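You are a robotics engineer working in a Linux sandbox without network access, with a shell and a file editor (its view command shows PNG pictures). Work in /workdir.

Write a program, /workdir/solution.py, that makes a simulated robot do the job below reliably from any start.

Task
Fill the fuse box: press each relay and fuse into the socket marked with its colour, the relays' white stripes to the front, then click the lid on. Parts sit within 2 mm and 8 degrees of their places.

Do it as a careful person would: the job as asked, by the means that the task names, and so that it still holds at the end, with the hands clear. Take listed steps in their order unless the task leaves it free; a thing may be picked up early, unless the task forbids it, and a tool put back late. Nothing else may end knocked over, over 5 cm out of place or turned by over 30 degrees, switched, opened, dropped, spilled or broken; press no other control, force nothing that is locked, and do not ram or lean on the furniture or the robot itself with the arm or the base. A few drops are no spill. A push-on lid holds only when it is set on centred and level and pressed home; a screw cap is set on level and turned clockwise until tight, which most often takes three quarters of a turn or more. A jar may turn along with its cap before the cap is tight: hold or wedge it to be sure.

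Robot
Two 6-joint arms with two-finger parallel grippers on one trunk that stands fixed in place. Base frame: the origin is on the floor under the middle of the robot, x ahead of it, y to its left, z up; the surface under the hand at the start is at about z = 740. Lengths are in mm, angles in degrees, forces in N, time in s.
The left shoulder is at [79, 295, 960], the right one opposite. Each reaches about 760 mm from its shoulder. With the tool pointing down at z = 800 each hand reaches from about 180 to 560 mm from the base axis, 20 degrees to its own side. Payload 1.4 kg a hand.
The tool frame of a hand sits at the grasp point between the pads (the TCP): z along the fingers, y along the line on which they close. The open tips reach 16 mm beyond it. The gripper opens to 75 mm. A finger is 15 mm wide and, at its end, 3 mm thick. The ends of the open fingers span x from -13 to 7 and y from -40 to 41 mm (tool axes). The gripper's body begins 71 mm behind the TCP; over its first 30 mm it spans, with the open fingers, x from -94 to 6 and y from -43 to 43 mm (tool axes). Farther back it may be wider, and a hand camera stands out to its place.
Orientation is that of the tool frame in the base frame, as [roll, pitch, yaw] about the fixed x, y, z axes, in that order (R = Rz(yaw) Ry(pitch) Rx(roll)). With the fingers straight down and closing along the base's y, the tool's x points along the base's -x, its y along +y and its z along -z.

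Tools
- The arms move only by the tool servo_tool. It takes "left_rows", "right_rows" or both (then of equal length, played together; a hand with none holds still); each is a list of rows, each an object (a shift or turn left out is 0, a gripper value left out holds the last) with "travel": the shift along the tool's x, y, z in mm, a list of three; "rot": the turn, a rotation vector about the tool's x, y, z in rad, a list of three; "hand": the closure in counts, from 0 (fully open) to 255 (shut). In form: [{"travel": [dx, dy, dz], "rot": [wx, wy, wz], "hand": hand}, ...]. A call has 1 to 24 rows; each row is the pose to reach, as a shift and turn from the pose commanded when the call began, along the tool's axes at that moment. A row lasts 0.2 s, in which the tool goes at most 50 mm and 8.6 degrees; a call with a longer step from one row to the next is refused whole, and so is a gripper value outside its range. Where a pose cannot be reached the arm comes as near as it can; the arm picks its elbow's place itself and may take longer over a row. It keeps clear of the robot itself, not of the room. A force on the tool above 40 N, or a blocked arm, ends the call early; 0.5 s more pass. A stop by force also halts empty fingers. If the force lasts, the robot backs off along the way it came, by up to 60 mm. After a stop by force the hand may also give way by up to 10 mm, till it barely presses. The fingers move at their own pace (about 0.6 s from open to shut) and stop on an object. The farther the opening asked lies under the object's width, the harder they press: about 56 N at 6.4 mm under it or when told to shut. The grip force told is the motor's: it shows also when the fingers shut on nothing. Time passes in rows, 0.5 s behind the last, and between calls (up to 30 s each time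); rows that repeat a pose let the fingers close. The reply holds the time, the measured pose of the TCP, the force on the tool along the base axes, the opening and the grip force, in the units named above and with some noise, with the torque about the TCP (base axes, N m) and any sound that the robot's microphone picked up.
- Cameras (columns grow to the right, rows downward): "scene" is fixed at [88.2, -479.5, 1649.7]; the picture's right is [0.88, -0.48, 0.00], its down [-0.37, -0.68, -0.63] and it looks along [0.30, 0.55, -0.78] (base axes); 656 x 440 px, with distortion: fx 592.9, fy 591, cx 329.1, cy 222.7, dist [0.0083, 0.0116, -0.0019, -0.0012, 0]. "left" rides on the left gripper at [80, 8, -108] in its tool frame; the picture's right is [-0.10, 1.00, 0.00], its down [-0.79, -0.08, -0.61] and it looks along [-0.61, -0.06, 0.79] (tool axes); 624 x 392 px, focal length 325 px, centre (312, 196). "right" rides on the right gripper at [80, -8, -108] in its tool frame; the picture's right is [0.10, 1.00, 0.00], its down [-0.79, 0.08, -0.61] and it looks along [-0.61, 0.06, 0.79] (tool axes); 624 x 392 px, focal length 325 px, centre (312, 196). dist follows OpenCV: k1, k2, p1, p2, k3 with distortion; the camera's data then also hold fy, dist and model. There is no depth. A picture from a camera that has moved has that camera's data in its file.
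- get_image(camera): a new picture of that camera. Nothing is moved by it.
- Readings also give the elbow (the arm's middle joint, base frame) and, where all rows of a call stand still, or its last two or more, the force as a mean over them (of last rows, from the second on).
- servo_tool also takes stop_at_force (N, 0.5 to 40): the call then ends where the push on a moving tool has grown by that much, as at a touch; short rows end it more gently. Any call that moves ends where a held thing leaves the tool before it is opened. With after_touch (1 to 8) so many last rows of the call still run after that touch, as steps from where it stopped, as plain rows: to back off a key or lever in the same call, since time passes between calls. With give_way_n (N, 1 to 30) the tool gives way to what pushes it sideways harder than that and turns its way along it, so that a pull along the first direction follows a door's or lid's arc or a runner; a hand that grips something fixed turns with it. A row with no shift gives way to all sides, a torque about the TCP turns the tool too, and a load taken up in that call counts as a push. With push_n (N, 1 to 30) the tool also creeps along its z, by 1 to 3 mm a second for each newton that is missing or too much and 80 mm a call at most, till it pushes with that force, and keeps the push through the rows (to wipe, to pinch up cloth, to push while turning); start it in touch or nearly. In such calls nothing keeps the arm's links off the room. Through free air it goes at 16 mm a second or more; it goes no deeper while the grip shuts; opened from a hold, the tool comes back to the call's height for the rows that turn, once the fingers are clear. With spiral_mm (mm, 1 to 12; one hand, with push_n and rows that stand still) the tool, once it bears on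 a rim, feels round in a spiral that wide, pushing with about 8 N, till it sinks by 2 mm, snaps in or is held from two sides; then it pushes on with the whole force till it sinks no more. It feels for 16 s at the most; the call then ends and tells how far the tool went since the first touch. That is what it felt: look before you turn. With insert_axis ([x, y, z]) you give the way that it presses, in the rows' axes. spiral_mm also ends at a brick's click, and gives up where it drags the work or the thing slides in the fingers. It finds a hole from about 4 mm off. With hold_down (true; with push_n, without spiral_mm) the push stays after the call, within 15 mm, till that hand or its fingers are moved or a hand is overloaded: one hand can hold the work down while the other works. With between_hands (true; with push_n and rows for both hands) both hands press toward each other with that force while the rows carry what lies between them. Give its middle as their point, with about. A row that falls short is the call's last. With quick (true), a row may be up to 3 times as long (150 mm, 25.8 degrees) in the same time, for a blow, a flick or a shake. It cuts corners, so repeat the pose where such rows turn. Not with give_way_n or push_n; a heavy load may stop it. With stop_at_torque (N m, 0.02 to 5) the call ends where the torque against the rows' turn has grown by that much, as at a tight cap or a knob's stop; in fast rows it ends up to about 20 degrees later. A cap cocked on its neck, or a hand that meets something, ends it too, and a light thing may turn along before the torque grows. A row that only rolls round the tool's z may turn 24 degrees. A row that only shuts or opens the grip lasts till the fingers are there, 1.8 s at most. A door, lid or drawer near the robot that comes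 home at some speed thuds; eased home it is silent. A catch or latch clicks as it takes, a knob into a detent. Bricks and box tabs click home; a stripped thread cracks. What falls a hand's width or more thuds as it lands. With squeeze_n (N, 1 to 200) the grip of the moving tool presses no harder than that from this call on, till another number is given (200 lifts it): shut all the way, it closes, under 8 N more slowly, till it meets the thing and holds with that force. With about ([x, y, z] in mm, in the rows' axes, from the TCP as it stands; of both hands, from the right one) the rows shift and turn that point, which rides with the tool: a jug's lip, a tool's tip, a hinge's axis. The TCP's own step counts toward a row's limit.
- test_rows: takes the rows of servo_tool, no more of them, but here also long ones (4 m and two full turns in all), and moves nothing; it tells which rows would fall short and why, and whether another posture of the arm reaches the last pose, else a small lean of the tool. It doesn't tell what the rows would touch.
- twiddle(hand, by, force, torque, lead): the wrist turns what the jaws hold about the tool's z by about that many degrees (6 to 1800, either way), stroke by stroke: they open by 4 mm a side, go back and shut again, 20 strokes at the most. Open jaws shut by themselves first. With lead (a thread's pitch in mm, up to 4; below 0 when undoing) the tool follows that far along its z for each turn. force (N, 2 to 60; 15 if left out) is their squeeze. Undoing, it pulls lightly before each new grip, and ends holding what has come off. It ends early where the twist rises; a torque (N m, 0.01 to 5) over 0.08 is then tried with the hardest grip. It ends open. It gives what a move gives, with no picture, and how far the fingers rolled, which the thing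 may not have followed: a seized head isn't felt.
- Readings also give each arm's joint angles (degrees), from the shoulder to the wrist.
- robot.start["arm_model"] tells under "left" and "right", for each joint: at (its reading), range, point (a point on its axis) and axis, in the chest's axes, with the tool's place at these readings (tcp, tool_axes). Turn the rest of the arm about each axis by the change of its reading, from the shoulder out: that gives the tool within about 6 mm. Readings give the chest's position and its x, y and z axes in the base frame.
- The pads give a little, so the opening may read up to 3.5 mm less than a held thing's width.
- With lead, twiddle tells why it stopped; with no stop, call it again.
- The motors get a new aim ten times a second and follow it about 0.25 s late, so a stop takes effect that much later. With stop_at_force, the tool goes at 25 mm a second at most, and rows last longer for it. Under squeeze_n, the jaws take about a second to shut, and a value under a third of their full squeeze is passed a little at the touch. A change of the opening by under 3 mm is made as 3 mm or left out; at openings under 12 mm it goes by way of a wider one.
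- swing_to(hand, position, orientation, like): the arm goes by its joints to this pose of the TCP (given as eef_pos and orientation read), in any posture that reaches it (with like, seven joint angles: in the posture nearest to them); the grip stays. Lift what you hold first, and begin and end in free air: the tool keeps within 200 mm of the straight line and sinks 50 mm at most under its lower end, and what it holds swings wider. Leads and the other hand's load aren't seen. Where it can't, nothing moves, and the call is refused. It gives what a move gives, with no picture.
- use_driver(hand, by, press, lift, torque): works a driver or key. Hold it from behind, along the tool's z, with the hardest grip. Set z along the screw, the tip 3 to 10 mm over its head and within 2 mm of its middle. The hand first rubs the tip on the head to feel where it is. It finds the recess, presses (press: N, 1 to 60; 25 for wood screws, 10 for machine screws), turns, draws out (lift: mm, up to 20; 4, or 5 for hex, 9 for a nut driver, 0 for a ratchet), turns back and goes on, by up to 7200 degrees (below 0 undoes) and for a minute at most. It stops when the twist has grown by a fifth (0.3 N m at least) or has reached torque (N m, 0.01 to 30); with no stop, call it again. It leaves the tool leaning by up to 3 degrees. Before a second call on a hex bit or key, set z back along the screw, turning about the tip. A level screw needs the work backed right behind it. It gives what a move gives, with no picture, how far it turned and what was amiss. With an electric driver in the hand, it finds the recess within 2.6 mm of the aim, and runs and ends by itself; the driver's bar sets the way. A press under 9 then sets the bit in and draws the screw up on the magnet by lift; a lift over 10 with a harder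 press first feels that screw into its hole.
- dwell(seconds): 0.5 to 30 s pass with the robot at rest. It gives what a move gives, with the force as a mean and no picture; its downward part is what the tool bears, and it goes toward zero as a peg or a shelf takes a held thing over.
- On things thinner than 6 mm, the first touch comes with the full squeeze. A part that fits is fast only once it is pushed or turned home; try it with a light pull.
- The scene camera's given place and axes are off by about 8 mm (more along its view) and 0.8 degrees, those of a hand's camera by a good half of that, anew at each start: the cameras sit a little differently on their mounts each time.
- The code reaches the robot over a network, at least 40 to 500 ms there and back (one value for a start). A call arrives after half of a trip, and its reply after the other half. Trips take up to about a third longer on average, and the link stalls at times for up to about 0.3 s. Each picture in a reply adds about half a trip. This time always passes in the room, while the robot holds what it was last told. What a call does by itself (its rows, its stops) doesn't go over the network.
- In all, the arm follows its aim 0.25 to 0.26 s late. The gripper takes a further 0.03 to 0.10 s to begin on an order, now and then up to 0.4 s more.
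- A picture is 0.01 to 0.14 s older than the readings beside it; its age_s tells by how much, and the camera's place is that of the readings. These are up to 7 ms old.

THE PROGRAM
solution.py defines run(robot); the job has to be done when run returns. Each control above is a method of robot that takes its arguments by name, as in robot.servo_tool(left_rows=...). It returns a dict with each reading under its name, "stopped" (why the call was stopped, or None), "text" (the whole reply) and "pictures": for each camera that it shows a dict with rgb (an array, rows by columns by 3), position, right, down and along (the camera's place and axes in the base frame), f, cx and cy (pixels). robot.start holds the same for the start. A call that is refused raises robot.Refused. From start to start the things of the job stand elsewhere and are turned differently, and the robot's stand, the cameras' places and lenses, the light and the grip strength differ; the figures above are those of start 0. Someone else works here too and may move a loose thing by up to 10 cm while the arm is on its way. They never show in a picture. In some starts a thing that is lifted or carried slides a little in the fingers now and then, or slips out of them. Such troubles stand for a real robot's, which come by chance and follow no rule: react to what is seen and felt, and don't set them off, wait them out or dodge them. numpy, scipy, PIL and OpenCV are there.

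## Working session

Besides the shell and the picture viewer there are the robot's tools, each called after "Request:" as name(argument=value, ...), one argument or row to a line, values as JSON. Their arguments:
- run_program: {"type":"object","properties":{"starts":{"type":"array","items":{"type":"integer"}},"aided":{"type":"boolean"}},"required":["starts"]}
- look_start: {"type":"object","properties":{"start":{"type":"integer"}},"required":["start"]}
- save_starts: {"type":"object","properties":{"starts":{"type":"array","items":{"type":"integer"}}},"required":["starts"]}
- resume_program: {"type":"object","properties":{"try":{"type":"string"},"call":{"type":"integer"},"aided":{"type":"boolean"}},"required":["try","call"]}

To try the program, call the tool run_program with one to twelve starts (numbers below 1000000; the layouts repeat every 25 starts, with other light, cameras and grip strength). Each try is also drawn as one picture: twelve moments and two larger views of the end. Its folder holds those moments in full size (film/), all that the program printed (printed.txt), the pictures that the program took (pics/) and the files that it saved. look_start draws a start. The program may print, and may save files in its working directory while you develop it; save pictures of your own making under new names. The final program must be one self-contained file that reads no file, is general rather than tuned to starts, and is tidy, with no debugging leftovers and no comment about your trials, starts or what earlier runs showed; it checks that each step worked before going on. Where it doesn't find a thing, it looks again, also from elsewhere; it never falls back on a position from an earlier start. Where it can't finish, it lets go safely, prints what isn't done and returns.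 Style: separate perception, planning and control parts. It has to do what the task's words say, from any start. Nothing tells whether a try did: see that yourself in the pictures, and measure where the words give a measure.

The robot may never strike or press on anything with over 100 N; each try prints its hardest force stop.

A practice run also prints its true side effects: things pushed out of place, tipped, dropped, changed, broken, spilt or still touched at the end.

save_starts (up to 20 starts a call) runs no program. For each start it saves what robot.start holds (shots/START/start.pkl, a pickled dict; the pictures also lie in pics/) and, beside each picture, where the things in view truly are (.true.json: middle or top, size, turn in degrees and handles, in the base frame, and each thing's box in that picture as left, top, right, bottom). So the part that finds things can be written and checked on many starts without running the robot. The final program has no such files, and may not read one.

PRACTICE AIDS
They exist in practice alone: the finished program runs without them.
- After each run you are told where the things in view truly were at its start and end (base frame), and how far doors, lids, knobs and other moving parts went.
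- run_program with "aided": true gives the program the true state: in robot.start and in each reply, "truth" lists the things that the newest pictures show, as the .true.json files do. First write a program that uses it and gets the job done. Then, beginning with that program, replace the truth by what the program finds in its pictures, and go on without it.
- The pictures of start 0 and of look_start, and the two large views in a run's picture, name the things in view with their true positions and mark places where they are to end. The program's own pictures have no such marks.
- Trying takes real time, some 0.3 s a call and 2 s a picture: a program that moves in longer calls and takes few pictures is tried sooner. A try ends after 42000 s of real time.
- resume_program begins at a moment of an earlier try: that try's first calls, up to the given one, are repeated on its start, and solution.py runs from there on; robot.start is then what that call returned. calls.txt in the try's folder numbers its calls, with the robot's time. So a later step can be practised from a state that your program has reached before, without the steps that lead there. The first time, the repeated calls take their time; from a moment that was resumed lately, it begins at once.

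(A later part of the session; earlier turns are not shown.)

```bash
cd /workdir; cat src/c_*.py src/d_*.py src/e_*.py
```

```text
# ======================================================================================
# Perception: finding a shape in a picture and fitting its pose
# ======================================================================================

def colour_balance(picture):
    """Gains for red, green and blue that give the bench its usual colour."""
    rgb, gains = picture["rgb"][::2, ::2].reshape(-1, 3).astype(float), np.ones(3)
    for _ in range(3):
        red, green, blue = (rgb * gains).T
        wood = (red > 1.07 * green) & (green > 1.12 * blue) & (red < 2.3 * blue) & (red > 60)
        if wood.mean() > 0.02:
            gains = np.array(PAINT["wood"]) / np.median(rgb[wood], axis=0)
    return gains


class View:
    """One picture. told is the camera's pose by the readings; covered marks useless pixels."""

    def __init__(self, picture, balance=np.ones(3)):
        self.rgb = np.minimum(picture["rgb"] * balance, 255 * balance.min()).astype(np.float32)
        self.focal = np.array([picture["f"], picture.get("fy", picture["f"])])
        self.centre = np.array([picture["cx"], picture["cy"]]) - 0.5
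        self.distortion = np.array(picture.get("dist", np.zeros(5)), float)
        axes = np.array([picture["right"], picture["down"], picture["along"]]).T
        self.told = pose(picture["position"], Rotation.from_matrix(axes).as_matrix())
        self.covered = np.zeros(self.rgb.shape[:2], np.uint8)

    def pixels(self, points):
        """Where points given in the camera's frame show."""
        flat = points[..., :2] / np.maximum(points[..., 2:], 1e-3)
        if self.distortion.any():
            k1, k2, p1, p2, k3 = self.distortion
            x, y = np.clip(flat[..., 0], -2, 2), np.clip(flat[..., 1], -2, 2)
            r2 = x * x + y * y
            gain = 1 + r2 * (k1 + r2 * (k2 + r2 * k3))
            flat = np.stack([x * gain + 2 * p1 * x * y + p2 * (r2 + 2 * x * x),
                             y * gain + 2 * p2 * x * y + p1 * (r2 + 2 * y * y)], -1)
        return np.clip(flat * self.focal + self.centre, -5000, 5000)

    def colours(self, pixels, image=None):
        """The picture's values at a two-dimensional array of pixels."""
        image = self.rgb if image is None else image
        return cv2.remap(image, pixels.astype(np.float32), None, cv2.INTER_CUBIC, borderMode=cv2.BORDER_REPLICATE)

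    def usable(self, pixels):
        rows, columns = self.covered.shape
        u, v = np.round(pixels[..., 0]).astype(int), np.round(pixels[..., 1]).astype(int)
        inside = (u >= 3) & (u < columns - 3) & (v >= 3) & (v < rows - 3)
        return inside & (self.covered[np.clip(v, 0, rows - 1), np.clip(u, 0, columns - 1)] == 0)

    def cover(self, points, margin=3):
        """Mark the hull of points in the camera's frame as useless."""
        hull = cv2.convexHull(np.round(self.pixels(points)).astype(np.int32))
        cv2.fillConvexPoly(self.covered, hull, 1)
        cv2.polylines(self.covered, [hull], True, 1, 2 * margin + 1)


class EdgePoints:
    """Points along the edges of a shape that show in a view."""
    SPACING = 3.0

    def __init__(self, view, pieces, seen):
        eye = inverse(seen)[:3, 3]
        rows = []
        for owner, piece in enumerate(pieces):
            for ends, out, radius, contrast, weight in piece.lines(eye) if piece.weight else ():
                length = np.linalg.norm(np.diff(view.pixels(apply(seen, ends)), axis=0))
                if length < 4:
                    continue
                count = int(min((length - 4) / self.SPACING + 1, 60))
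                share = (2 + (length - 4) * (np.arange(count) + 0.5) / count) / length
                points = ends[0] + share[:, None] * (ends[1] - ends[0])
                along = unit(ends[1] - ends[0])
                across = unit(np.cross(along, ends[0] - eye))
                across *= np.sign(across @ out)
                rest = np.r_[across, along, contrast, weight, owner]
                rows.append(np.c_[points + radius * across, np.tile(rest, (count, 1))])
        table = np.vstack(rows) if rows else np.zeros((0, 14))
        in_camera = apply(seen, table[:, :3])
        keep = view.usable(view.pixels(in_camera)) & (in_camera[:, 2] > 20)
        for owner, piece in enumerate(pieces):
            if isinstance(piece, Block):
                keep &= ~piece.hides(eye, table[:, :3], 1.0) | (table[:, 13] == owner) | self.rests_on(piece, table)
        table = table[keep]
        self.points, self.across, self.along = table[:, :3], table[:, 3:6], table[:, 6:9]
        self.contrast, self.weight, self.owner = table[:, 9:12], table[:, 12], table[:, 13].astype(int)

    @staticmethod
    def rests_on(block, table):
        return apply(inverse(block.pose), table[:, :3])[:, 2] > block.half[2] - 0.7

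    def normals(self, view, seen):
        """Each point's pixel and the outward direction there."""
        at = view.pixels(apply(seen, self.points))
        normal = unit(view.pixels(apply(seen, self.points + 0.1 * self.along)) - at)[:, ::-1] * (1, -1)
        outward = view.pixels(apply(seen, self.points + 0.1 * self.across)) - at
        return at, normal * np.sign((outward * normal).sum(1))[:, None]

    def search(self, view, seen, reach):
        """For each point: the nearby edge in the picture, its normal, and how clear it is."""
        at, normal = self.normals(view, seen)
        tangent = normal[:, ::-1] * (1, -1)
        steps = np.arange(-2 * reach - 4, 2 * reach + 5) / 2
        line = at[:, None] + steps[None, :, None] * normal[:, None]
        profile = sum(view.colours(line + side * tangent[:, None]) for side in (-1.5, -0.5, 0.5, 1.5)) / 4
        slope = (profile[:, :-4] + profile[:, 1:-3] - profile[:, 3:-1] - profile[:, 4:]) / 3
        steps = steps[2:-2]
        directed = self.contrast.any(1)[:, None]
        response = np.where(directed, np.einsum("nsc,nc->ns", slope, self.contrast), np.linalg.norm(slope, axis=2))
        middle = response[:, 1:-1]
        peak = (middle >= response[:, :-2]) & (middle > response[:, 2:]) & (middle > 0)
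        merit = peak * np.sqrt(np.maximum(middle, 0)) * np.exp(-0.5 * (steps[1:-1] / (0.8 * reach)) ** 2)
        best, each = merit.argmax(1) + 1, np.arange(len(at))
        before, top, after = (response[each, best + k] for k in (-1, 0, 1))
        offset = steps[best] + 0.25 * (before - after) / np.minimum(before - 2 * top + after, -1e-6)
        clear = np.clip((top - 2.5) / 8, 0, 1) * (merit.max(1) > 0)
        return at + np.clip(offset, -reach - 1, reach + 1)[:, None] * normal, normal, clear


class Fit:
    """A shape's pose in the camera's frame, fitted to the edges in a view.

    freedom is how far the pose may be off the guess along and about the shape's x, y and z.
    support is the share of edge points that were found, count how many that is; strain is the squared
    distance from the guess in units of freedom.
    """
    SCATTER = 1.0

    def __init__(self, view, pieces, guess, freedom, reaches=(7, 5, 3, 2, 2), start=np.eye(4)):
        self.seen, self.support, self.count, self.strain = guess @ start, 0.0, 0, 0.0
        stiffness = np.diag(1 / np.array(freedom, float) ** 2)
        for reach in reaches:
            self.edges = EdgePoints(view, pieces, self.seen)
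            if len(self.edges.points) < 6:
                self.support, self.count = 0.0, 0
                return
            targets, normals, clear = self.edges.search(view, self.seen, reach)
            for tolerance in (reach, reach / 2, reach / 3.5):
                errors = self.step(view, targets, normals, clear, tolerance, guess, stiffness)
            self.found = (np.abs(errors) < 0.9) & (clear > 0.15)
            self.support, self.count = self.found.mean(), int(self.found.sum())
        off = inverse(guess) @ self.seen
        self.strain = np.sum((np.r_[off[:3, 3], turn_vector(off)] / freedom) ** 2)

    def step(self, view, targets, normals, clear, tolerance, guess, stiffness):
        points = self.edges.points
        in_camera = apply(self.seen, points)
        errors = ((targets - view.pixels(in_camera)) * normals).sum(1)
        scaled = normals * view.focal / in_camera[:, 2:]
        push = np.c_[scaled, -(scaled * in_camera[:, :2]).sum(1) / in_camera[:, 2]] @ self.seen[:3, :3]
        jacobian = np.c_[push, np.cross(points, push) * np.pi / 180]
        weights = self.edges.weight * clear / (1 + (errors / tolerance) ** 2) ** 2 / self.SCATTER ** 2
        off = inverse(guess) @ self.seen
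        self.information = jacobian.T @ (jacobian * weights[:, None]) + stiffness
        pull = jacobian.T @ (errors * weights) - stiffness @ np.r_[off[:3, 3], turn_vector(off)]
        change = np.linalg.solve(self.information, pull)
        self.seen = self.seen @ pose(change[:3], turn_about(change[3:]))
        return errors - jacobian @ change


def likely_poses(view, pieces, guess, span, turns=((0, 0, 0),), count=4):
    """The poses, shifted by up to span along the shape's axes, at which most of its edges meet contrast."""
    smooth = cv2.GaussianBlur(view.rgb, (0, 0), 1.5)
    slopes = [cv2.Sobel(smooth, cv2.CV_32F, 1 - k, k, scale=1 / 8) for k in (0, 1)]
    peaks = []
    for turn in turns:
        seen = guess @ pose(turn=turn_about(turn))
        edges = EdgePoints(view, pieces, seen)
        if len(edges.points) < 6:
            continue
        some = slice(None, None, len(edges.points) // 150 + 1)
        step = max(3.5 * np.median(apply(seen, edges.points)[:, 2]) / view.focal[0], max(span) / 12)
        grid = np.stack(np.meshgrid(*(np.arange(-(s // step), s // step + 1) * step for s in span), indexing="ij"), -1)
        pixels = view.pixels(apply(seen, edges.points[some]) + (grid.reshape(-1, 1, 3) @ guess[:3, :3].T))
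        normal, contrast = edges.normals(view, seen)[1][some], edges.contrast[some]
        slope = -sum(view.colours(pixels, slopes[k]) * normal[:, k:k + 1] for k in (0, 1))
        response = np.where(contrast.any(1), (slope * contrast).sum(2), np.linalg.norm(slope, axis=2))
        scores = np.sqrt(np.clip(response, 0, 16)).mean(1).reshape(grid.shape[:3])
        for at in map(tuple, np.argwhere(scores == maximum_filter(scores, 3))):
            peaks.append((scores[at], guess @ pose(grid[at], turn_about(turn))))
    return [place for _, place in sorted(peaks, key=lambda peak: -peak[0])[:count]]


def best_of(fits):
    return max(fits, key=lambda fit: fit.count * fit.support ** 2, default=None)


def align(view, pieces, guess, span, freedom, turns=((0, 0, 0),), enough=0.88):
    """Fit a shape at a guess; where that fails, at the likeliest poses around it."""
    fit = Fit(view, pieces, guess, freedom)
    if fit.support >= enough:
        return fit
    return best_of([fit] + [Fit(view, pieces, start, freedom) for start in likely_poses(view, pieces, guess, span, turns)])


def tint(rgb):
    """A colour without its brightness."""
    rgb = np.asarray(rgb, np.float32) + 4
    return rgb / rgb.sum(-1, keepdims=True)


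def shades(image):
    """How much like wood, how grey and how bright each pixel is; shadows change only the last."""
    near = [np.exp(-((tint(image) - tint(PAINT[name])) ** 2).sum(-1) / 0.065 ** 2) for name in ("wood", "white")]
    return 100 * np.dstack([*near, 0.6 * np.log(image.max(2) + 20.0)]).astype(np.float32)


def draw_flat(pieces, eye, half, cell):
    """A shape on the bench as it shows from the eye on the level plane through its origin."""
    fine = 3
    size = (2 * np.array(half) + 1) * fine
    canvas = np.full((*size, 3), PAINT["wood"], np.uint8)
    order = sorted(pieces, key=lambda piece: (piece.pose[2, 3] + piece.half[2] > 1,
                                              isinstance(piece, Mark), -np.linalg.norm(piece.pose[:3, 3] - eye)))
    for piece in order:
        for outline, paint in piece.faces(eye):
            flat = eye[:2] + (outline[:, :2] - eye[:2]) * (eye[2] / (eye[2] - outline[:, 2:]))
            corners = (flat / cell * fine + (size - 1) / 2)[:, ::-1]
            cv2.fillConvexPoly(canvas, np.round(corners * 16).astype(np.int32), paint.tolist(), shift=4)
    return cv2.resize(shades(canvas), None, fx=1 / fine, fy=1 / fine, interpolation=cv2.INTER_AREA)


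def likeness(image, valid, template):
    """Correlation of a template with the valid part of an image, lowered where little is valid."""
    def slide(picture, kernel):
        return cv2.matchTemplate(np.ascontiguousarray(picture), np.ascontiguousarray(kernel), cv2.TM_CCORR)

    ones = np.ones(template.shape[:2], np.float32)
    template = template - template.mean((0, 1))
    image = (image - image[valid > 0].mean(0)) * valid[..., None]
    count = slide(valid, ones) + 1e-3
    cross, image_spread = slide(image, template), slide((image ** 2).sum(2), ones)
    template_spread = slide(valid, (template ** 2).sum(2))
    for channel in range(image.shape[2]):
        image_sum, template_sum = slide(image[..., channel], ones), slide(valid, template[..., channel])
        cross -= image_sum * template_sum / count
        image_spread -= image_sum ** 2 / count
        template_spread -= template_sum ** 2 / count
    score = cross / np.sqrt(np.maximum(image_spread, 30 * count) * np.maximum(template_spread, 30 * count))
    return score * np.sqrt(np.minimum(count / (0.6 * ones.size), 1))


def search_bench(view, camera, pieces, guess, span, turns, cell):
    """The likeliest level poses of a shape within span of a guess, tried at some turns; best first."""
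    corners = np.vstack([piece.corners() for piece in pieces if isinstance(piece, Block)])
    half = np.ceil((np.abs(corners[:, :2]).max(0) + 14) / cell).astype(int)
    wide = half + int(np.ceil(span / cell))
    grid = np.dstack(np.meshgrid(*(np.arange(-n, n + 1) * cell for n in wide), [0.0], indexing="ij"))
    distance = np.linalg.norm(camera[:3, 3] - guess[:3, 3])
    smooth = cv2.GaussianBlur(shades(view.rgb), (0, 0), max(0.5 * cell * view.focal[0] / distance, 0.5))
    peaks = []
    for turn in turns:
        frame = guess @ level_pose((0, 0, 0), turn)
        in_camera = apply(inverse(camera) @ frame, grid)
        pixels = view.pixels(in_camera)
        valid = (view.usable(pixels) & (in_camera[..., 2] > 20)).astype(np.float32)
        if valid.sum() < 100:
            continue
        template = draw_flat(pieces, apply(inverse(frame), camera[:3, 3]), half, cell)
        scores = likeness(view.colours(pixels, smooth), valid, cv2.GaussianBlur(template, (0, 0), 0.6))
        for at in np.argwhere((scores == cv2.dilate(scores, np.ones((5, 5)))) & (scores > 0.3)):
            peaks.append((scores[tuple(at)], frame @ pose((*((at - wide + half) * cell), 0))))
    return [place for _, place in sorted(peaks, key=lambda peak: -peak[0])]


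def locate(view, camera, pieces, guess, span, turns, cell=3.0):
    """The best fit of a level shape near a guess, or None."""
    freedom = (15, 15, 15, 4, 4, 6)
    fit = best_of(Fit(view, pieces, inverse(camera) @ place, freedom, reaches=(12, 9, 7, 5, 3, 2, 2))
                  for place in search_bench(view, camera, pieces, guess, span, turns, cell)[:6])
    return fit and align(view, pieces, fit.seen, (15, 15, 15), freedom)


# ======================================================================================
# Perception: the hand's own place in its camera
# ======================================================================================

# A finger's outline in the tool frame, y counted outward from its pad: down its back, round the tip, up its far edge.
FINGER_OUTLINE = np.array([(6.1, 20.8, -43.5), (6.0, 7.7, -11.6), (5.8, 3.0, 15.3), (6.5, 0.3, 16.0),
                           (-5.0, 0.1, 16.1), (-18.0, 0.2, 2.1), (-36.5, 1.4, -18.9)])
FINGER_BACKS = [[(6.5, 0, 16), (6, 3, 16), (6, 7.7, -11.6), (6, 0, -11.6)],
                [(6, 0, -11.6), (6, 7.7, -11.6), (6, 25, -52), (6, 25, -66), (6, 0, -66)]]
FINGER_PAD = [(6.5, 0, 16), (-5, 0, 16), (-18, 0, 2), (-65, 1, -50), (6, 0, -66)]
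CROSSBAR = [(10, -75, -61), (10, 75, -61), (10, 75, -100), (10, -75, -100)]
TIPS = pose(Z * 16)
WRIST = np.array([-44.0, 0.0, -186.0])
HAND_CORNERS = np.r_[(80, 0, -108) + CORNER_SIGNS * (11, 18, 11), (-44, 0, -86) + CORNER_SIGNS * (50, 43, 15)]


class Edge:
    """A single edge of an outline."""
    weight = 1.0

    def __init__(self, ends, out):
        self.ends, self.out = ends, out

    def lines(self, eye):
        yield self.ends, self.out, 0.0, ANY_CONTRAST, self.weight


def on_finger(points, sign, gap):
    return (np.array(points, float) + Y * gap / 2) * (1, sign, 1)


def fit_fingers(view, mount, gap):
    """The tool frame as the camera really sees it, found from the outline of the fingers."""
    pieces = []
    for sign in (-1, 1):
        outline = on_finger(FINGER_OUTLINE, sign, gap)
        pieces += [Edge(outline[i:i + 2], out) for i, out in enumerate([sign * Y] * 2 + [X + Z] + [-sign * Y] * 3)]
    return align(view, pieces, inverse(mount), (14, 14, 16), (5, 5, 5, 0.01, 0.01, 0.01), enough=1.1)


def cover_hand(view, mount, gap, pads=True):
    """Mask the gripper in a view; without the pads, what lies between them stays in sight."""
    view.covered[:] = 0
    seen = inverse(mount)
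    view.cover(apply(seen, CROSSBAR))
    for sign in (-1, 1):
        for outline in FINGER_BACKS + [FINGER_PAD] * pads:
            view.cover(apply(seen, on_finger(outline, sign, gap)), margin=3 * pads)


# ======================================================================================
# Perception: colours
# ======================================================================================

HUES = {"red": 0, "orange": 22, "yellow": 51, "green": 131, "blue": 216, "purple": 268}
WOOD_HUE = 36


def patch(view, seen, middle, size):
    """The colours on a rectangle or in a box of a shape; None where much of it is out of sight."""
    grid = np.stack(np.meshgrid(*(np.linspace(-s / 2, s / 2, 15 if s else 1) for s in size)), -1).reshape(-1, 3)
    pixels = view.pixels(apply(seen, grid + middle))
    usable = view.usable(pixels)
    return np.maximum(view.colours(pixels[None])[0][usable], 0) if usable.mean() > 0.8 else None


def purity(colours):
    return np.ptp(colours, axis=-1) / (colours.max(-1) + 40)


def hue(colours):
    red, green, blue = np.moveaxis(colours, -1, 0)
    return np.degrees(np.arctan2(np.sqrt(3) * (green - blue), 2 * red - green - blue))


def hue_gap(colours, name):
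    return np.abs((hue(colours) - HUES.get(name, WOOD_HUE) + 180) % 360 - 180)


def vivid(colours):
    """A patch's colour where lettering and glare wash it out least."""
    return np.median(colours[np.argsort(-purity(colours))[:len(colours) // 5]], axis=0)


def brightness(colours):
    return colours @ (0.3, 0.59, 0.11)


def name_colour(kind, colours, middle_grey=0.0):
    """Which of a kind's colours a lettered patch has; a brightness between them tells grey from black."""
    colour = vivid(colours)
    name = min((name for name in kind.colours if name in HUES), key=lambda name: hue_gap(colour, name))
    if kind is Relay and (purity(colour) < 0.21 or hue_gap(colour, name) > 35):
        return "grey" if np.percentile(brightness(colours), 10) > middle_grey else "black"
    return name


def label_colour(view, seen, kind, y):
    """The colour that the box's label asks for at the socket at y."""
    middle = LABEL_X[kind], y, 0
    if kind is Relay:
        label, plate = patch(view, seen, middle, (7, 36, 0)), patch(view, seen, (SOCKETS[kind][0][0], y, 0), (26, 26, 0))
        return None if label is None or plate is None else name_colour(kind, label, 0.86 * np.median(plate))
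    label, number = patch(view, seen, middle, (5, 20, 0)), patch(view, seen, middle, (5, 10, 0))
    if label is None or number is None:
        return None
    name = name_colour(kind, label)
    # In bright light orange pales to yellow, but its number is white where yellow's is black.
    return "orange" if name == "yellow" and number.mean() > 0.98 * label.mean() else name


def part_colour(view, seen, kind, holder_grey):
    """The colour of an upright part: a relay's by its top, a fuse's by its shaded front.

    Gives None where the place doesn't show, and an empty name where no part stands there.
    """
    face = patch(view, seen, *(((0, 0, kind.height), (24, 24, 0)) if kind is Relay else ((-14.2, 0, 9), (0, 5, 14))))
    if face is None:
        return None
    colour = name_colour(kind, face, 0.92 * holder_grey)
    outline = Fit(view, kind.pieces(colour), seen, (1, 1, 0.5, 1, 1, 2), reaches=(3, 2)).support
    there = outline > 0.58 if kind is Relay else outline > 0.3 and np.median(purity(face)) > 0.2
    return colour if there else ""


def top_brightness(view, seen, pieces):
    """How bright the top of a shape's first block is, where the others don't hide it."""
    grid = np.stack(np.meshgrid(*(np.linspace(-half + 4, half - 4, 21) for half in pieces[0].half[:2]), 0), -1).reshape(-1, 3)
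    for piece in pieces[1:]:
        if isinstance(piece, Block):
            grid = grid[~piece.hides(inverse(seen)[:3, 3], grid, 1.0)]
    pixels = view.pixels(apply(seen, grid))
    values = brightness(view.colours(pixels[None])[0])[view.usable(pixels)]
    return np.percentile(values, 65) if len(values) > 30 else None
```

```bash
cd /workdir; cat src/f_*.py src/g_*.py src/k_*.py src/l_*.py
```

```text
# ======================================================================================
# Perception: what stands where
# ======================================================================================

LOOSE_RISE = 8.0
ALL_TURNS = np.arange(-49, 50, 7)


class Seat:
    """A socket or a holder's slot.

    label is the colour that a socket asks for, holds that of the part in it, rise how far that part is above home.
    An unread socket's label, or an unread slot's part, has yet to be looked at.
    """

    def __init__(self, thing, kind, place):
        self.thing, self.kind, self.place = thing, kind, place
        self.label, self.holds, self.rise, self.fast, self.unread = None, None, 0.0, False, True

    def __str__(self):
        number = [seat for seat in self.thing.seats if seat.kind is self.kind].index(self) + 1
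        return f"{self.kind.name} place {number} of the {self.thing.name}"

    @property
    def done(self):
        return self.fast and self.holds == self.label

    def takes(self, source):
        """Whether the part in another seat, or loose in this one, is to end here."""
        wanted = source.kind is self.kind and source.holds == self.label and not source.done
        return wanted and (source is self if source.holds == source.label else not self.holds)

    def local(self, rise=None):
        return pose((*self.place, self.rise if rise is None else rise))

    def pose(self, arm, rise=None):
        return self.thing.pose(arm) @ self.local(rise)


class Thing:
    """Something that stands level. Each arm keeps its own sighting: the pose, and its sag at that time."""

    def __init__(self, name, expected):
        self.name, self.latest, self.height = name, expected, expected[2, 3]
        self.seats, self.sightings, self.lost = [], {}, True

    def body(self):
        raise NotImplementedError

    @property
    def known(self):
        return not any(seat.unread for seat in self.seats)

    def read(self, view, fit):
        """Note what a view tells of its unread seats."""

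    def odd_pixels(self, view, fit):
        """Where its top doesn't look as it should."""
        return np.zeros_like(view.covered)

    def parts(self, without=None):
        return [piece for seat in self.seats if seat.holds and seat is not without
                for piece in placed(seat.kind.pieces(seat.holds), seat.local())]

    def pieces(self, without=None):
        return self.body() + self.parts(without)

    def pose(self, arm):
        return self.sightings[arm.side][0] if arm.side in self.sightings else self.latest

    def keep(self, arm, place):
        """Keep an arm's sighting; the other arm's is void if the thing has moved."""
        if np.linalg.norm((place - self.pose(arm))[:3, 3]) > 35:
            self.sightings.clear()
        self.latest = place
        self.sightings[arm.side] = place, arm.sag.copy()

    def attend(self, arm):
        """Give the arm the sag that goes with its sighting."""
        if arm.side in self.sightings:
            arm.sag = self.sightings[arm.side][1].copy()

    def fit(self, arm, view, span=130.0, without=None):
        """Its fit in a view, at its last pose or else within span of that; None where it doesn't show."""
        pieces, guess = self.pieces(without), self.pose(arm)
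        fit = align(view, pieces, inverse(arm.camera) @ guess, (14, 14, 14), (8, 8, 8, 2, 2, 2))
        if span and (fit.support < 0.85 or arm.side not in self.sightings):
            fit = best_of(filter(None, [fit, locate(view, arm.camera, pieces, guess, span, ALL_TURNS - yaw_of(guess))]))
        place = arm.camera @ fit.seen
        plausible = abs(place[2, 3] - self.height) < 30 and place[2, 2] > np.cos(np.radians(9))
        return fit if plausible and fit.count > 60 and self.matches(fit) else None

    def matches(self, fit):
        return fit.support > 0.65

    def sight(self, arm, view, **options):
        """Fit it in a view and keep the result."""
        fit = self.fit(arm, view, **options)
        self.lost = not fit
        if fit:
            arm.level_by(fit.seen)
            self.keep(arm, arm.camera @ fit.seen)
        return fit


class Box(Thing):
    def __init__(self):
        super().__init__("fuse box", pose((520, 40, BENCH_Z + BOX_HEIGHT)))
        self.seats = [Seat(self, kind, place) for kind in (Relay, Fuse) for place in SOCKETS[kind]]

    def body(self):
        return box_pieces()

    def read(self, view, fit):
        for seat in self.seats:
            label = seat.unread and label_colour(view, fit.seen, seat.kind, seat.place[1])
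            if label:
                seat.label, seat.unread = label, False

    def odd_pixels(self, view, fit):
        """Where most of the print is hidden."""
        odd, printed = np.zeros_like(view.covered), fit.edges.owner < len(self.body())
        points, hidden = fit.edges.points[printed], ~fit.found[printed]
        near = np.linalg.norm(points[:, None] - points, axis=2) < 14
        for point in apply(fit.seen, points[hidden & (near @ (hidden - 0.55) > 1)]):
            cv2.circle(odd, np.round(view.pixels(point)).astype(int).tolist(), int(8 * view.focal[0] / point[2]), 1, -1)
        return odd


class Holder(Thing):
    def __init__(self, kind):
        super().__init__(kind.name + " holder", pose((440, 280 if kind is Relay else -230, BENCH_Z + HOLDER_HEIGHT)))
        self.kind, self.seats = kind, [Seat(self, kind, place) for place in HOLDER_SLOTS[kind]]
        for seat in self.seats:
            seat.holds = "some " + kind.name

    def body(self):
        return holder_pieces(self.kind)

    def read(self, view, fit):
        grey = top_brightness(view, fit.seen, self.pieces())
        for seat in self.seats:
            colour = part_colour(view, fit.seen @ seat.local(0), self.kind, grey) if grey and seat.unread else None
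            if colour is not None:
                seat.holds, seat.rise, seat.unread = colour or None, 0.0, False

    def odd_pixels(self, view, fit):
        """Where it is much brighter or darker than most of its top."""
        top, grey = np.zeros_like(view.covered), top_brightness(view, fit.seen, self.pieces())
        if grey:
            outline = view.pixels(apply(fit.seen, self.body()[0].corners(-2)[[1, 3, 7, 5]]))
            cv2.fillConvexPoly(top, np.round(outline).astype(np.int32), 1)
            share = brightness(view.rgb) / grey
            top &= (share > 1.2) | (share < 0.65)
        return top


class Lid(Thing):
    def __init__(self):
        super().__init__("lid", pose((590, 330, BENCH_Z + LID_HEIGHT)))
        self.height += (LID_HOME[2, 3] + BOX_HEIGHT - LID_HEIGHT) / 2  # It may rest on the bench or on the box.
        self.fast = False

    def body(self):
        return lid_pieces()

    def matches(self, fit):
        """Its clear edges may be faint; then the handle has to show well."""
        handle = fit.found[fit.edges.owner == 1]
        return super().matches(fit) or (fit.support > 0.52 and handle.sum() > max(0.85 * len(handle), 20))


class Load:
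    """What a hand holds. grip is its pose in the tool frame; it may slide down and turn about the closing line."""
    SLIDES = [pose(Z * slide, turn_about(Y * turn)) for slide in (0, -4, 4, -8, 8, -12) for turn in (0, -7, 7)]

    def __init__(self, name, pieces, width, grip):
        axis = np.abs(grip[1, :3]).argmax()
        squared = turn_about(np.degrees(np.cross(grip[:3, axis] * np.sign(grip[1, axis]), Y))) @ grip[:3, :3]
        up = squared[:, 2 if axis < 2 else 0]
        self.first = self.grip = pose(grip[:3, 3] * (1, axis == 2, 1), squared)
        self.pivot = inverse(self.grip) @ pose(turn=np.c_[np.cross(Y, up), Y, up])
        self.name, self.pieces, self.width = name, placed(pieces, inverse(self.pivot)), width
        self.tracked = False

    def track(self, arm, view):
        """Find it between the fingers. Seen from straight above, a slide wouldn't show."""
        cover_hand(view, arm.mount, self.width + 1, pads=False)
        guess = inverse(arm.mount) @ self.first @ self.pivot
        fit = max((Fit(view, self.pieces, guess, (1.2, 1, 4, 1, 3.5, 1), (5, 3, 2, 2), slide) for slide in self.SLIDES),
                  key=lambda fit: fit.count * fit.support - fit.strain)
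        if fit.support > 0.55 and unit(inverse(guess)[:3, 3])[2] < 0.9:
            self.grip, self.tracked = arm.mount @ fit.seen @ inverse(self.pivot), True
        cover_hand(view, arm.mount, arm.gap)
        return fit

    def tool_for(self, place):
        return place @ inverse(self.grip)


class HeldPart(Load):
    def __init__(self, kind, colour, width, grip):
        super().__init__(f"{colour} {kind.name}", kind.pieces(colour, close=True), width, grip)
        self.kind, self.colour = kind, colour

    def track(self, arm, view):
        """Find it between the fingers and mask it, with its pins, in the view."""
        fit = super().track(arm, view)
        corners = apply(self.pivot, self.pieces[0].corners())
        view.cover(apply(inverse(arm.mount) @ self.grip, np.r_[corners, corners * (0.8, 0.8, 1) - Z * self.kind.pins]))
        return fit

    @property
    def clearance(self):
        """How far the fingertips are above its origin."""
        return apply(inverse(self.grip), FINGER_OUTLINE[3:5])[:, 2].min()


# ======================================================================================
# Perception: parts that have fallen
# ======================================================================================

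UPRIGHT, HEAD_DOWN = np.eye(3), turn_about(X * 180)
ON_SIDE = [turn_about(X * 90) @ turn_about(Z * 90 * quarters) for quarters in range(4)]


def extent(kind):
    """The corners of the box round a part with its pins."""
    return CORNER_SIGNS * (kind.length, kind.width, kind.height + kind.pins) / 2 + Z * (kind.height - kind.pins) / 2


def resting(kind, turn):
    """A turned part's pose over the point of a level surface that lies under its body's middle."""
    centred = pose(turn=turn) @ pose(-Z * kind.height / 2)
    return shifted(centred, Z * -apply(centred, extent(kind))[:, 2].min())


class Stray(Thing):
    """A part that is in no seat. Its own frame is level; local is the part's pose in that frame."""

    def __init__(self, kind, colour, turn, place):
        super().__init__(f"{colour} {kind.name}", place)
        self.kind, self.colour, self.local = kind, colour, resting(kind, turn)

    def body(self):
        return placed(whole_part(self.kind, self.colour), self.local)

    def fit(self, arm, view, **_):
        guess = inverse(arm.camera) @ self.pose(arm)
        fit = align(view, self.body(), guess, (18, 18, 18), (8, 8, 8, 1.5, 1.5, 4), enough=1.1)
        return fit if fit.support > 0.42 else None


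def of_colour(rgb, colour):
    """Which pixels may belong to a part of this colour."""
    if colour not in HUES:
        return purity(rgb) < 0.16
    return (hue_gap(rgb, colour) < 30) & (purity(rgb) > np.where(hue_gap(rgb, "wood") < 13, 0.42, 0.25))


def without_pieces(view, shapes):
    """A copy of a view in which pieces are masked; shapes lists them with the pose in which their shape is seen."""
    view = copy.deepcopy(view)
    for pieces, seen in shapes:
        for piece in pieces:
            corners = apply(seen @ piece.pose, CORNER_SIGNS * (piece.half + 2))
            if corners[:, 2].min() > 20:
                view.cover(corners, margin=1)
    return view


class Scan:
    """What a view shows that no thing explains. rest is the view without the seated parts."""

    def __init__(self, arm, view, things):
        self.camera, self.things = arm.camera, things
        self.fits = [thing.fit(arm, view, span=0) for thing in things]
        self.seen = [fit.seen if fit else inverse(arm.camera) @ thing.pose(arm) for thing, fit in zip(things, self.fits)]
        self.rest = without_pieces(view, zip((thing.parts() for thing in things), self.seen))

    def pixels(self, colour):
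        """Which pixels may belong to a loose part. The things are grey or black too, but plain or printed."""
        alike = [[piece for piece in thing.body() if colour not in HUES or isinstance(piece, Mark)] for thing in self.things]
        free = without_pieces(self.rest, zip(alike, self.seen)).covered == 0
        mask = (of_colour(cv2.GaussianBlur(free[..., None] * self.rest.rgb, (0, 0), 0.7), colour) & free).astype(np.uint8)
        for thing, fit in zip(self.things, self.fits):
            if fit:
                mask |= thing.odd_pixels(self.rest, fit) & (self.rest.covered == 0) & of_colour(self.rest.rgb, colour)
        return cv2.morphologyEx(cv2.morphologyEx(mask, cv2.MORPH_CLOSE, np.ones((3, 3))), cv2.MORPH_OPEN, np.ones((5, 5)))

    def spots(self, kind, colour):
        """The points of the bench or of a thing's top that bear a part-sized patch of such pixels, the largest first."""
        tops = [(self.camera @ seen, thing.body()[0].half) for thing, seen in zip(self.things, self.seen)]
        _, _, sizes, middles = cv2.connectedComponentsWithStats(self.pixels(colour))
        spots = []
        for size, middle in zip(sizes[1:, cv2.CC_STAT_AREA], middles[1:]):
            ray = self.camera[:3, :3] @ np.r_[(middle - self.rest.centre) / self.rest.focal, 1]
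            for top, half in tops + [(pose(Z * BENCH_Z), np.full(3, np.inf))]:
                depth = (top[2, 3] + kind.width / 2 - self.camera[2, 3]) / min(ray[2], -0.05)
                spot = self.camera[:3, 3] + depth * ray - Z * kind.width / 2
                if all(np.abs(apply(inverse(top), spot))[:2] < half[:2]):
                    spots.append((size * (depth / self.rest.focal[0]) ** 2 / (kind.length * kind.height), spot))
                    break
        return [spot for area, spot in sorted(spots, key=lambda each: -each[0]) if 0.2 < area < 4.5]


def pins_show(view, pieces, seen):
    """The share of a part's pins, as far as its body doesn't hide them, that looks like metal."""
    points = np.vstack([apply(piece.pose, np.outer(np.linspace(-4, 4, 5), Z)) for piece in pieces if piece.colour == "pin"])
    points = points[~pieces[0].hides(inverse(seen)[:3, 3], points, 0.5)]
    return np.mean(purity(view.colours(view.pixels(apply(seen, points))[None])) < 0.2) if len(points) > 2 else 0.75


def identify(arm, view, kind, colour, spot):
    """The part that lies at a spot, with the face it rests on and its turn; None where there is no such part."""
    turns = [HEAD_DOWN, *ON_SIDE, UPRIGHT] if kind is Relay else [HEAD_DOWN, ON_SIDE[0]] + [UPRIGHT] * int(spot[2] > BENCH_Z + 10)
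    options = []
    for turn in turns:
        pieces, yaws = placed(whole_part(kind, colour), resting(kind, turn)), np.outer(np.arange(0, 360, 10), Z)
        for start in likely_poses(view, pieces, inverse(arm.camera) @ pose(spot), (24, 24, 0), yaws, count=8):
            fit = Fit(view, pieces, start, (8, 8, 8, 2, 2, 8))
            options.append((fit.count * fit.support ** 2 * (1 + pins_show(view, pieces, fit.seen)), fit, turn))
    _, fit, turn = max(options, key=lambda option: option[0], default=(0, None, None))
    if fit is None or fit.count < 30 or fit.support < (0.45 if colour in HUES else 0.68):
        return None
    place = arm.camera @ fit.seen
    return Stray(kind, colour, turn, level_pose(place[:3, 3], yaw_of(place)))


# ======================================================================================
# Planning: grasps, views and the order of the parts
# ======================================================================================

TRAVEL_Z, LID_TRAVEL_Z, LOWEST_VIEW_Z = 860.0, 882.0, 830.0
LEANS, LID_LEANS = (20, 24, 28, 32, 36, 16, 12, 8), (26, 30, 34, 38, 42, 46)
ROOM, LEAST_ROOM = 36.0, 3.0


def hands_meet(first, second):
    """Whether two hands at these poses would be in each other's way."""
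    sides = [apply(tool, [TIPS[:3, 3], WRIST])[:, 1] for tool in (first, second)]
    return np.abs(sides[0][:, None] - sides[1]).min() < 330


def grasp_of(kind, lean):
    """The tool in a part's frame: the fingertips end a little above its underside."""
    return hand_pose((0, 0, 22.5 if kind is Relay else 21.5), 0, lean)


def lid_grasp(lean):
    """The tool in the lid's frame: the fingertips are on the ends of the handle."""
    return hand_pose((-5, 0, 19.5), 0, lean)


def room_at(arm, tools, height=TRAVEL_Z):
    """The least joint margin at these poses and on the way up from them."""
    return min(arm.margin(each) for tool in tools for each in (tool, raised(tool, height)))


def choose_lean(arm, places, grasp, leans=LEANS, height=TRAVEL_Z):
    """The first lean that has room at all the places, else the one with the most room; and that room."""
    options = []
    for lean in leans:
        room = room_at(arm, [place @ grasp(lean) for place in places], height)
        if room >= ROOM:
            return lean, room
        options.append((room, lean))
    return max(options)[::-1]


def viewpoint(arm, target, distance=300.0, swing=0.0):
    """A pose from which a point shows clear of the fingers; None where the arm reaches none."""
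    out = target - arm.linkage.points[0]
    ahead = arm.mount[:3, 3] + distance * turn_about(-Y * 21) @ Z
    for lean in (0, 10, 20, 30, 38):
        for share in (0, 0.5, 1):
            turn = hand_pose((0, 0, 0), swing + share * np.degrees(np.arctan2(out[1], out[0])), lean)
            tool = raised(shifted(turn, target - apply(turn, ahead)), LOWEST_VIEW_Z)
            if room_at(arm, [tool]) > 12:
                return tool
    return None


def search_targets(arm, near):
    """Points to look at for a thing: where it is expected, around there, then all the bench on that arm's side."""
    side = 1 if arm.side == "left" else -1
    bench = [np.array([x, side * y, near[2]]) for x in (380, 560) for y in (0, 200, 400)]
    around = [near + shift for shift in (0 * X, 70 * side * Y, -50 * X, -70 * side * Y, 50 * X)]
    return around[:2] + sorted(around[2:] + bench, key=lambda point: np.linalg.norm(point - near))


class Carry:
    """One arm takes a part from a seat to a socket."""

    def __init__(self, arm, source, socket):
        self.arm, self.source, self.socket = arm, source, socket
        self.lean, self.room = choose_lean(arm, [source.pose(arm), socket.pose(arm, 0)],
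                                           lambda lean: grasp_of(source.kind, lean))

    @property
    def ease(self):
        return min(self.room, ROOM) - 0.3 * abs(self.lean - LEANS[0])


def best_carry(arms, source, socket):
    return max((Carry(arm, source, socket) for arm in arms), key=lambda carry: carry.ease)


def plan_part(arms, box, source, socket):
    """The first carry toward a socket: straight there, or to a free socket from which either arm goes on."""
    direct = best_carry(arms, source, socket)
    if direct.room >= ROOM - (14 if source.thing is box else 6):
        return direct
    stops = [seat for seat in box.seats if seat.kind is socket.kind and not seat.holds and seat is not socket]
    routes = [[direct]] + [[best_carry(arms, source, stop), best_carry(arms, stop, socket)] for stop in stops]
    route = max(routes, key=lambda carries: min(carry.ease for carry in carries) - 3 * len(carries))
    return route[0] if min(carry.room for carry in route) > LEAST_ROOM else None


def plan_next(arms, box, holders):
    """The next carry, or None. Parts that rest in the box come first; sockets far from their holder are filled first."""
    sides = {holder.kind: holder.latest[1, 3] for holder in holders}
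    sockets = sorted(box.seats, key=lambda seat: -abs(seat.pose(arms[0])[1, 3] - sides[seat.kind]))
    for thing in (box, *holders):
        for socket in sockets:
            carries = filter(None, (plan_part(arms, box, source, socket) for source in thing.seats if socket.takes(source)))
            carry = max(carries, key=lambda carry: carry.ease, default=None)
            if carry:
                return carry
    return None


def plan_lid(arms, box, lid):
    """The arm that has the most room to bring the lid onto the box, and its grasp."""
    options = [(*choose_lean(arm, [lid.pose(arm), box.pose(arm) @ LID_HOME], lid_grasp, LID_LEANS, LID_TRAVEL_Z), arm)
               for arm in arms]
    lean, _, arm = max(options, key=lambda option: option[1])
    return arm, lid_grasp(lean)


def count_parts(box, holders):
    """By kind and colour: the parts that a socket asks for and no seat holds, and those that no socket asks for."""
    wanted = Counter((seat.kind, seat.label) for seat in box.seats)
    held = Counter((seat.kind, seat.holds) for thing in (box, *holders) for seat in thing.seats if seat.holds)
    return list(wanted - held), list(held - wanted)


# ======================================================================================
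# Planning: how a fallen part gets into a socket
# ======================================================================================

def filled(corners):
    """Points all through the hull of some corners."""
    corners = np.array(corners, float)
    return np.unique(np.linspace(corners[:, None], corners[None], 5).reshape(-1, 3), axis=0)


FINGER_POINTS = filled([*FINGER_OUTLINE, FINGER_PAD[3]])
HAND_POINTS = np.r_[filled(HAND_CORNERS[:8]), filled(np.r_[HAND_CORNERS[8:], WRIST + CORNER_SIGNS * 35])]


class Obstacles:
    """The things on the bench, as blocks."""

    def __init__(self, things):
        self.blocks = [(inverse(thing.latest @ piece.pose), piece.half)
                       for thing in things for piece in thing.pieces() if isinstance(piece, Block)]

    def distance(self, points):
        """How far each point is from the nearest block; below 0 inside one."""
        beyond = np.array([np.abs(apply(back, points)) - half for back, half in self.blocks])
        return (np.linalg.norm(np.maximum(beyond, 0), axis=-1) + np.minimum(beyond.max(-1), 0)).min(0)

    def missed_by(self, tool, gap, floor):
        """Whether the hand keeps off the blocks and the floor, with more to spare the farther from its fingertips."""
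        hand = np.vstack([HAND_POINTS] + [on_finger(FINGER_POINTS, sign, gap) for sign in (-1, 1)])
        points, needed = apply(tool, hand), 0.07 * np.linalg.norm(hand - TIPS[:3, 3], axis=1) - 3
        low = points[:, 2] < BENCH_Z + 95
        return np.all(points[:, 2] - floor > needed) and np.all(self.distance(points[low]) > needed[low])

    def free_spot(self, y):
        """A clear point of the bench's front, near a given y."""
        grid = np.array([(x, y + side, BENCH_Z) for x in range(330, 451, 20) for side in range(-160, 161, 20)])
        merit = np.minimum(self.distance(grid), 90) - 0.25 * np.linalg.norm(grid - (380, y, BENCH_Z), axis=1)
        return grid[merit.argmax()]


def stray_grips(kind):
    """The tool's poses in a part's frame that hold it by two opposite sides, each with the width held."""
    reach = inverse(TIPS) @ pose(Z * min(kind.width / 2 - 4, 6))
    return [(hand_pose(Z * kind.height / 2, yaw, lean) @ reach, kind.length if yaw % 180 else kind.width)
            for yaw in (0, 90, 180, 270) for lean in np.arange(0, 360, 7.5)]


class Regrasp:
    """The best way of a stray part into a free socket, by way of other rests on the bench where need be.

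    A hold is an arm with the number of a grip. A way's worth is its least room, less a cost for each move.
    first_move is the arm, the grip, its width and the socket or pose to go to; None where there is no way.
    """
    MOVE_COST = 12.0

    def __init__(self, arms, seats, obstacles, stray):
        self.arms, self.obstacles, self.kind, self.grips = arms, obstacles, stray.kind, stray_grips(stray.kind)
        self.rooms, self.ends = {}, {}
        here = self.holds(stray.latest @ stray.local, stray.latest[2, 3])
        for seat in seats:
            if seat.kind is self.kind and not seat.holds:
                self.offer(self.holds(seat.thing.latest @ seat.local(-2)), ROOM if seat.label else LEAST_ROOM, seat)
        if here and self.best(here)[0] < ROOM - self.MOVE_COST:
            rests = [(self.holds(place), place) for place in self.rests()]
            for holds, place in rests * 4:
                self.offer(holds, self.best(holds)[0] - self.MOVE_COST, place)
        self.worth, hold = self.best(here)
        self.first_move = hold and (hold[0], *self.grips[hold[1]], self.ends[hold][1])

    def rests(self):
        """The poses in which the part stays on a free spot; a fuse doesn't stand on its pins."""
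        turns = [UPRIGHT, *ON_SIDE] if self.kind is Relay else ON_SIDE[::2]
        spots = [self.obstacles.free_spot(y) for y in (-150, 0, 150)]
        return [level_pose(spot, yaw) @ resting(self.kind, turn) for spot in spots for yaw in range(0, 360, 30) for turn in turns]

    def room(self, arm, tool):
        key = arm.side, *np.round(np.r_[tool[:3, 3] / 25, tool[:3, :2].ravel() * 20] + 0.01)
        if key not in self.rooms:
            self.rooms[key] = room_at(arm, [tool])
        return self.rooms[key]

    def holds(self, place, floor=BENCH_Z):
        """The room of each hold in which the part can be taken or left at a pose."""
        holds = {}
        for number, (grip, width) in enumerate(self.grips):
            tool = place @ grip
            if tool[2, 2] < -0.69 and abs(tool[2, 1]) < 0.1:
                rooms = {(arm, number): self.room(arm, tool) for arm in self.arms}
                if max(rooms.values()) > LEAST_ROOM and self.obstacles.missed_by(tool, width + 12, floor):
                    holds.update({hold: room for hold, room in rooms.items() if room > LEAST_ROOM})
        return holds

    def offer(self, holds, worth, end):
        """Note an end for each hold that knows no better one."""
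        for hold, room in holds.items():
            if min(room, worth) > self.ends.get(hold, [-np.inf])[0]:
                self.ends[hold] = min(room, worth), end

    def best(self, holds):
        options = [(min(room, self.ends[hold][0]), hold) for hold, room in holds.items() if hold in self.ends]
        return max(options, key=lambda option: option[0], default=(-np.inf, None))


def bench_targets(near):
    """Points to look at that cover the bench, the nearest to a given one first."""
    grid = [np.array([x, y, BENCH_Z]) for x in (290, 420, 550, 680) for y in (-420, -130, 130, 420)]
    return [np.r_[near[:2], BENCH_Z]] + sorted(grid, key=lambda point: np.linalg.norm(point - near))


def plan_drag(arms, obstacles, stray):
    """An arm, its pose in the stray's frame with the fingertips on top of the part, and a shift into the open; or None."""
    start = stray.latest[:3, 3]
    shifts = [turn_about(Z * angle) @ X * 70 for angle in range(0, 360, 15)]
    shift = max(shifts, key=lambda shift: min(*obstacles.distance(start + np.outer((0.5, 1), shift)), 45)
                - 0.25 * np.linalg.norm(start + shift - obstacles.free_spot(start[1] / 2)))
    top = start + Z * apply(stray.local, extent(stray.kind))[:, 2].max()
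    options = []
    for arm, yaw, lean in product(arms, range(-75, 76, 15), (8, 16, 24, 32, 40)):
        tool = hand_pose(top, yaw, lean) @ inverse(TIPS)
        ends = [tool, shifted(tool, shift)]
        if all(obstacles.missed_by(end, 0, start[2]) for end in ends):
            options.append((min(room_at(arm, ends), ROOM) - 0.1 * lean, arm, inverse(stray.latest) @ tool))
    room, arm, tool = max(options, key=lambda option: option[0], default=(0, None, None))
    return (arm, tool, shift) if room > 0 else None
```

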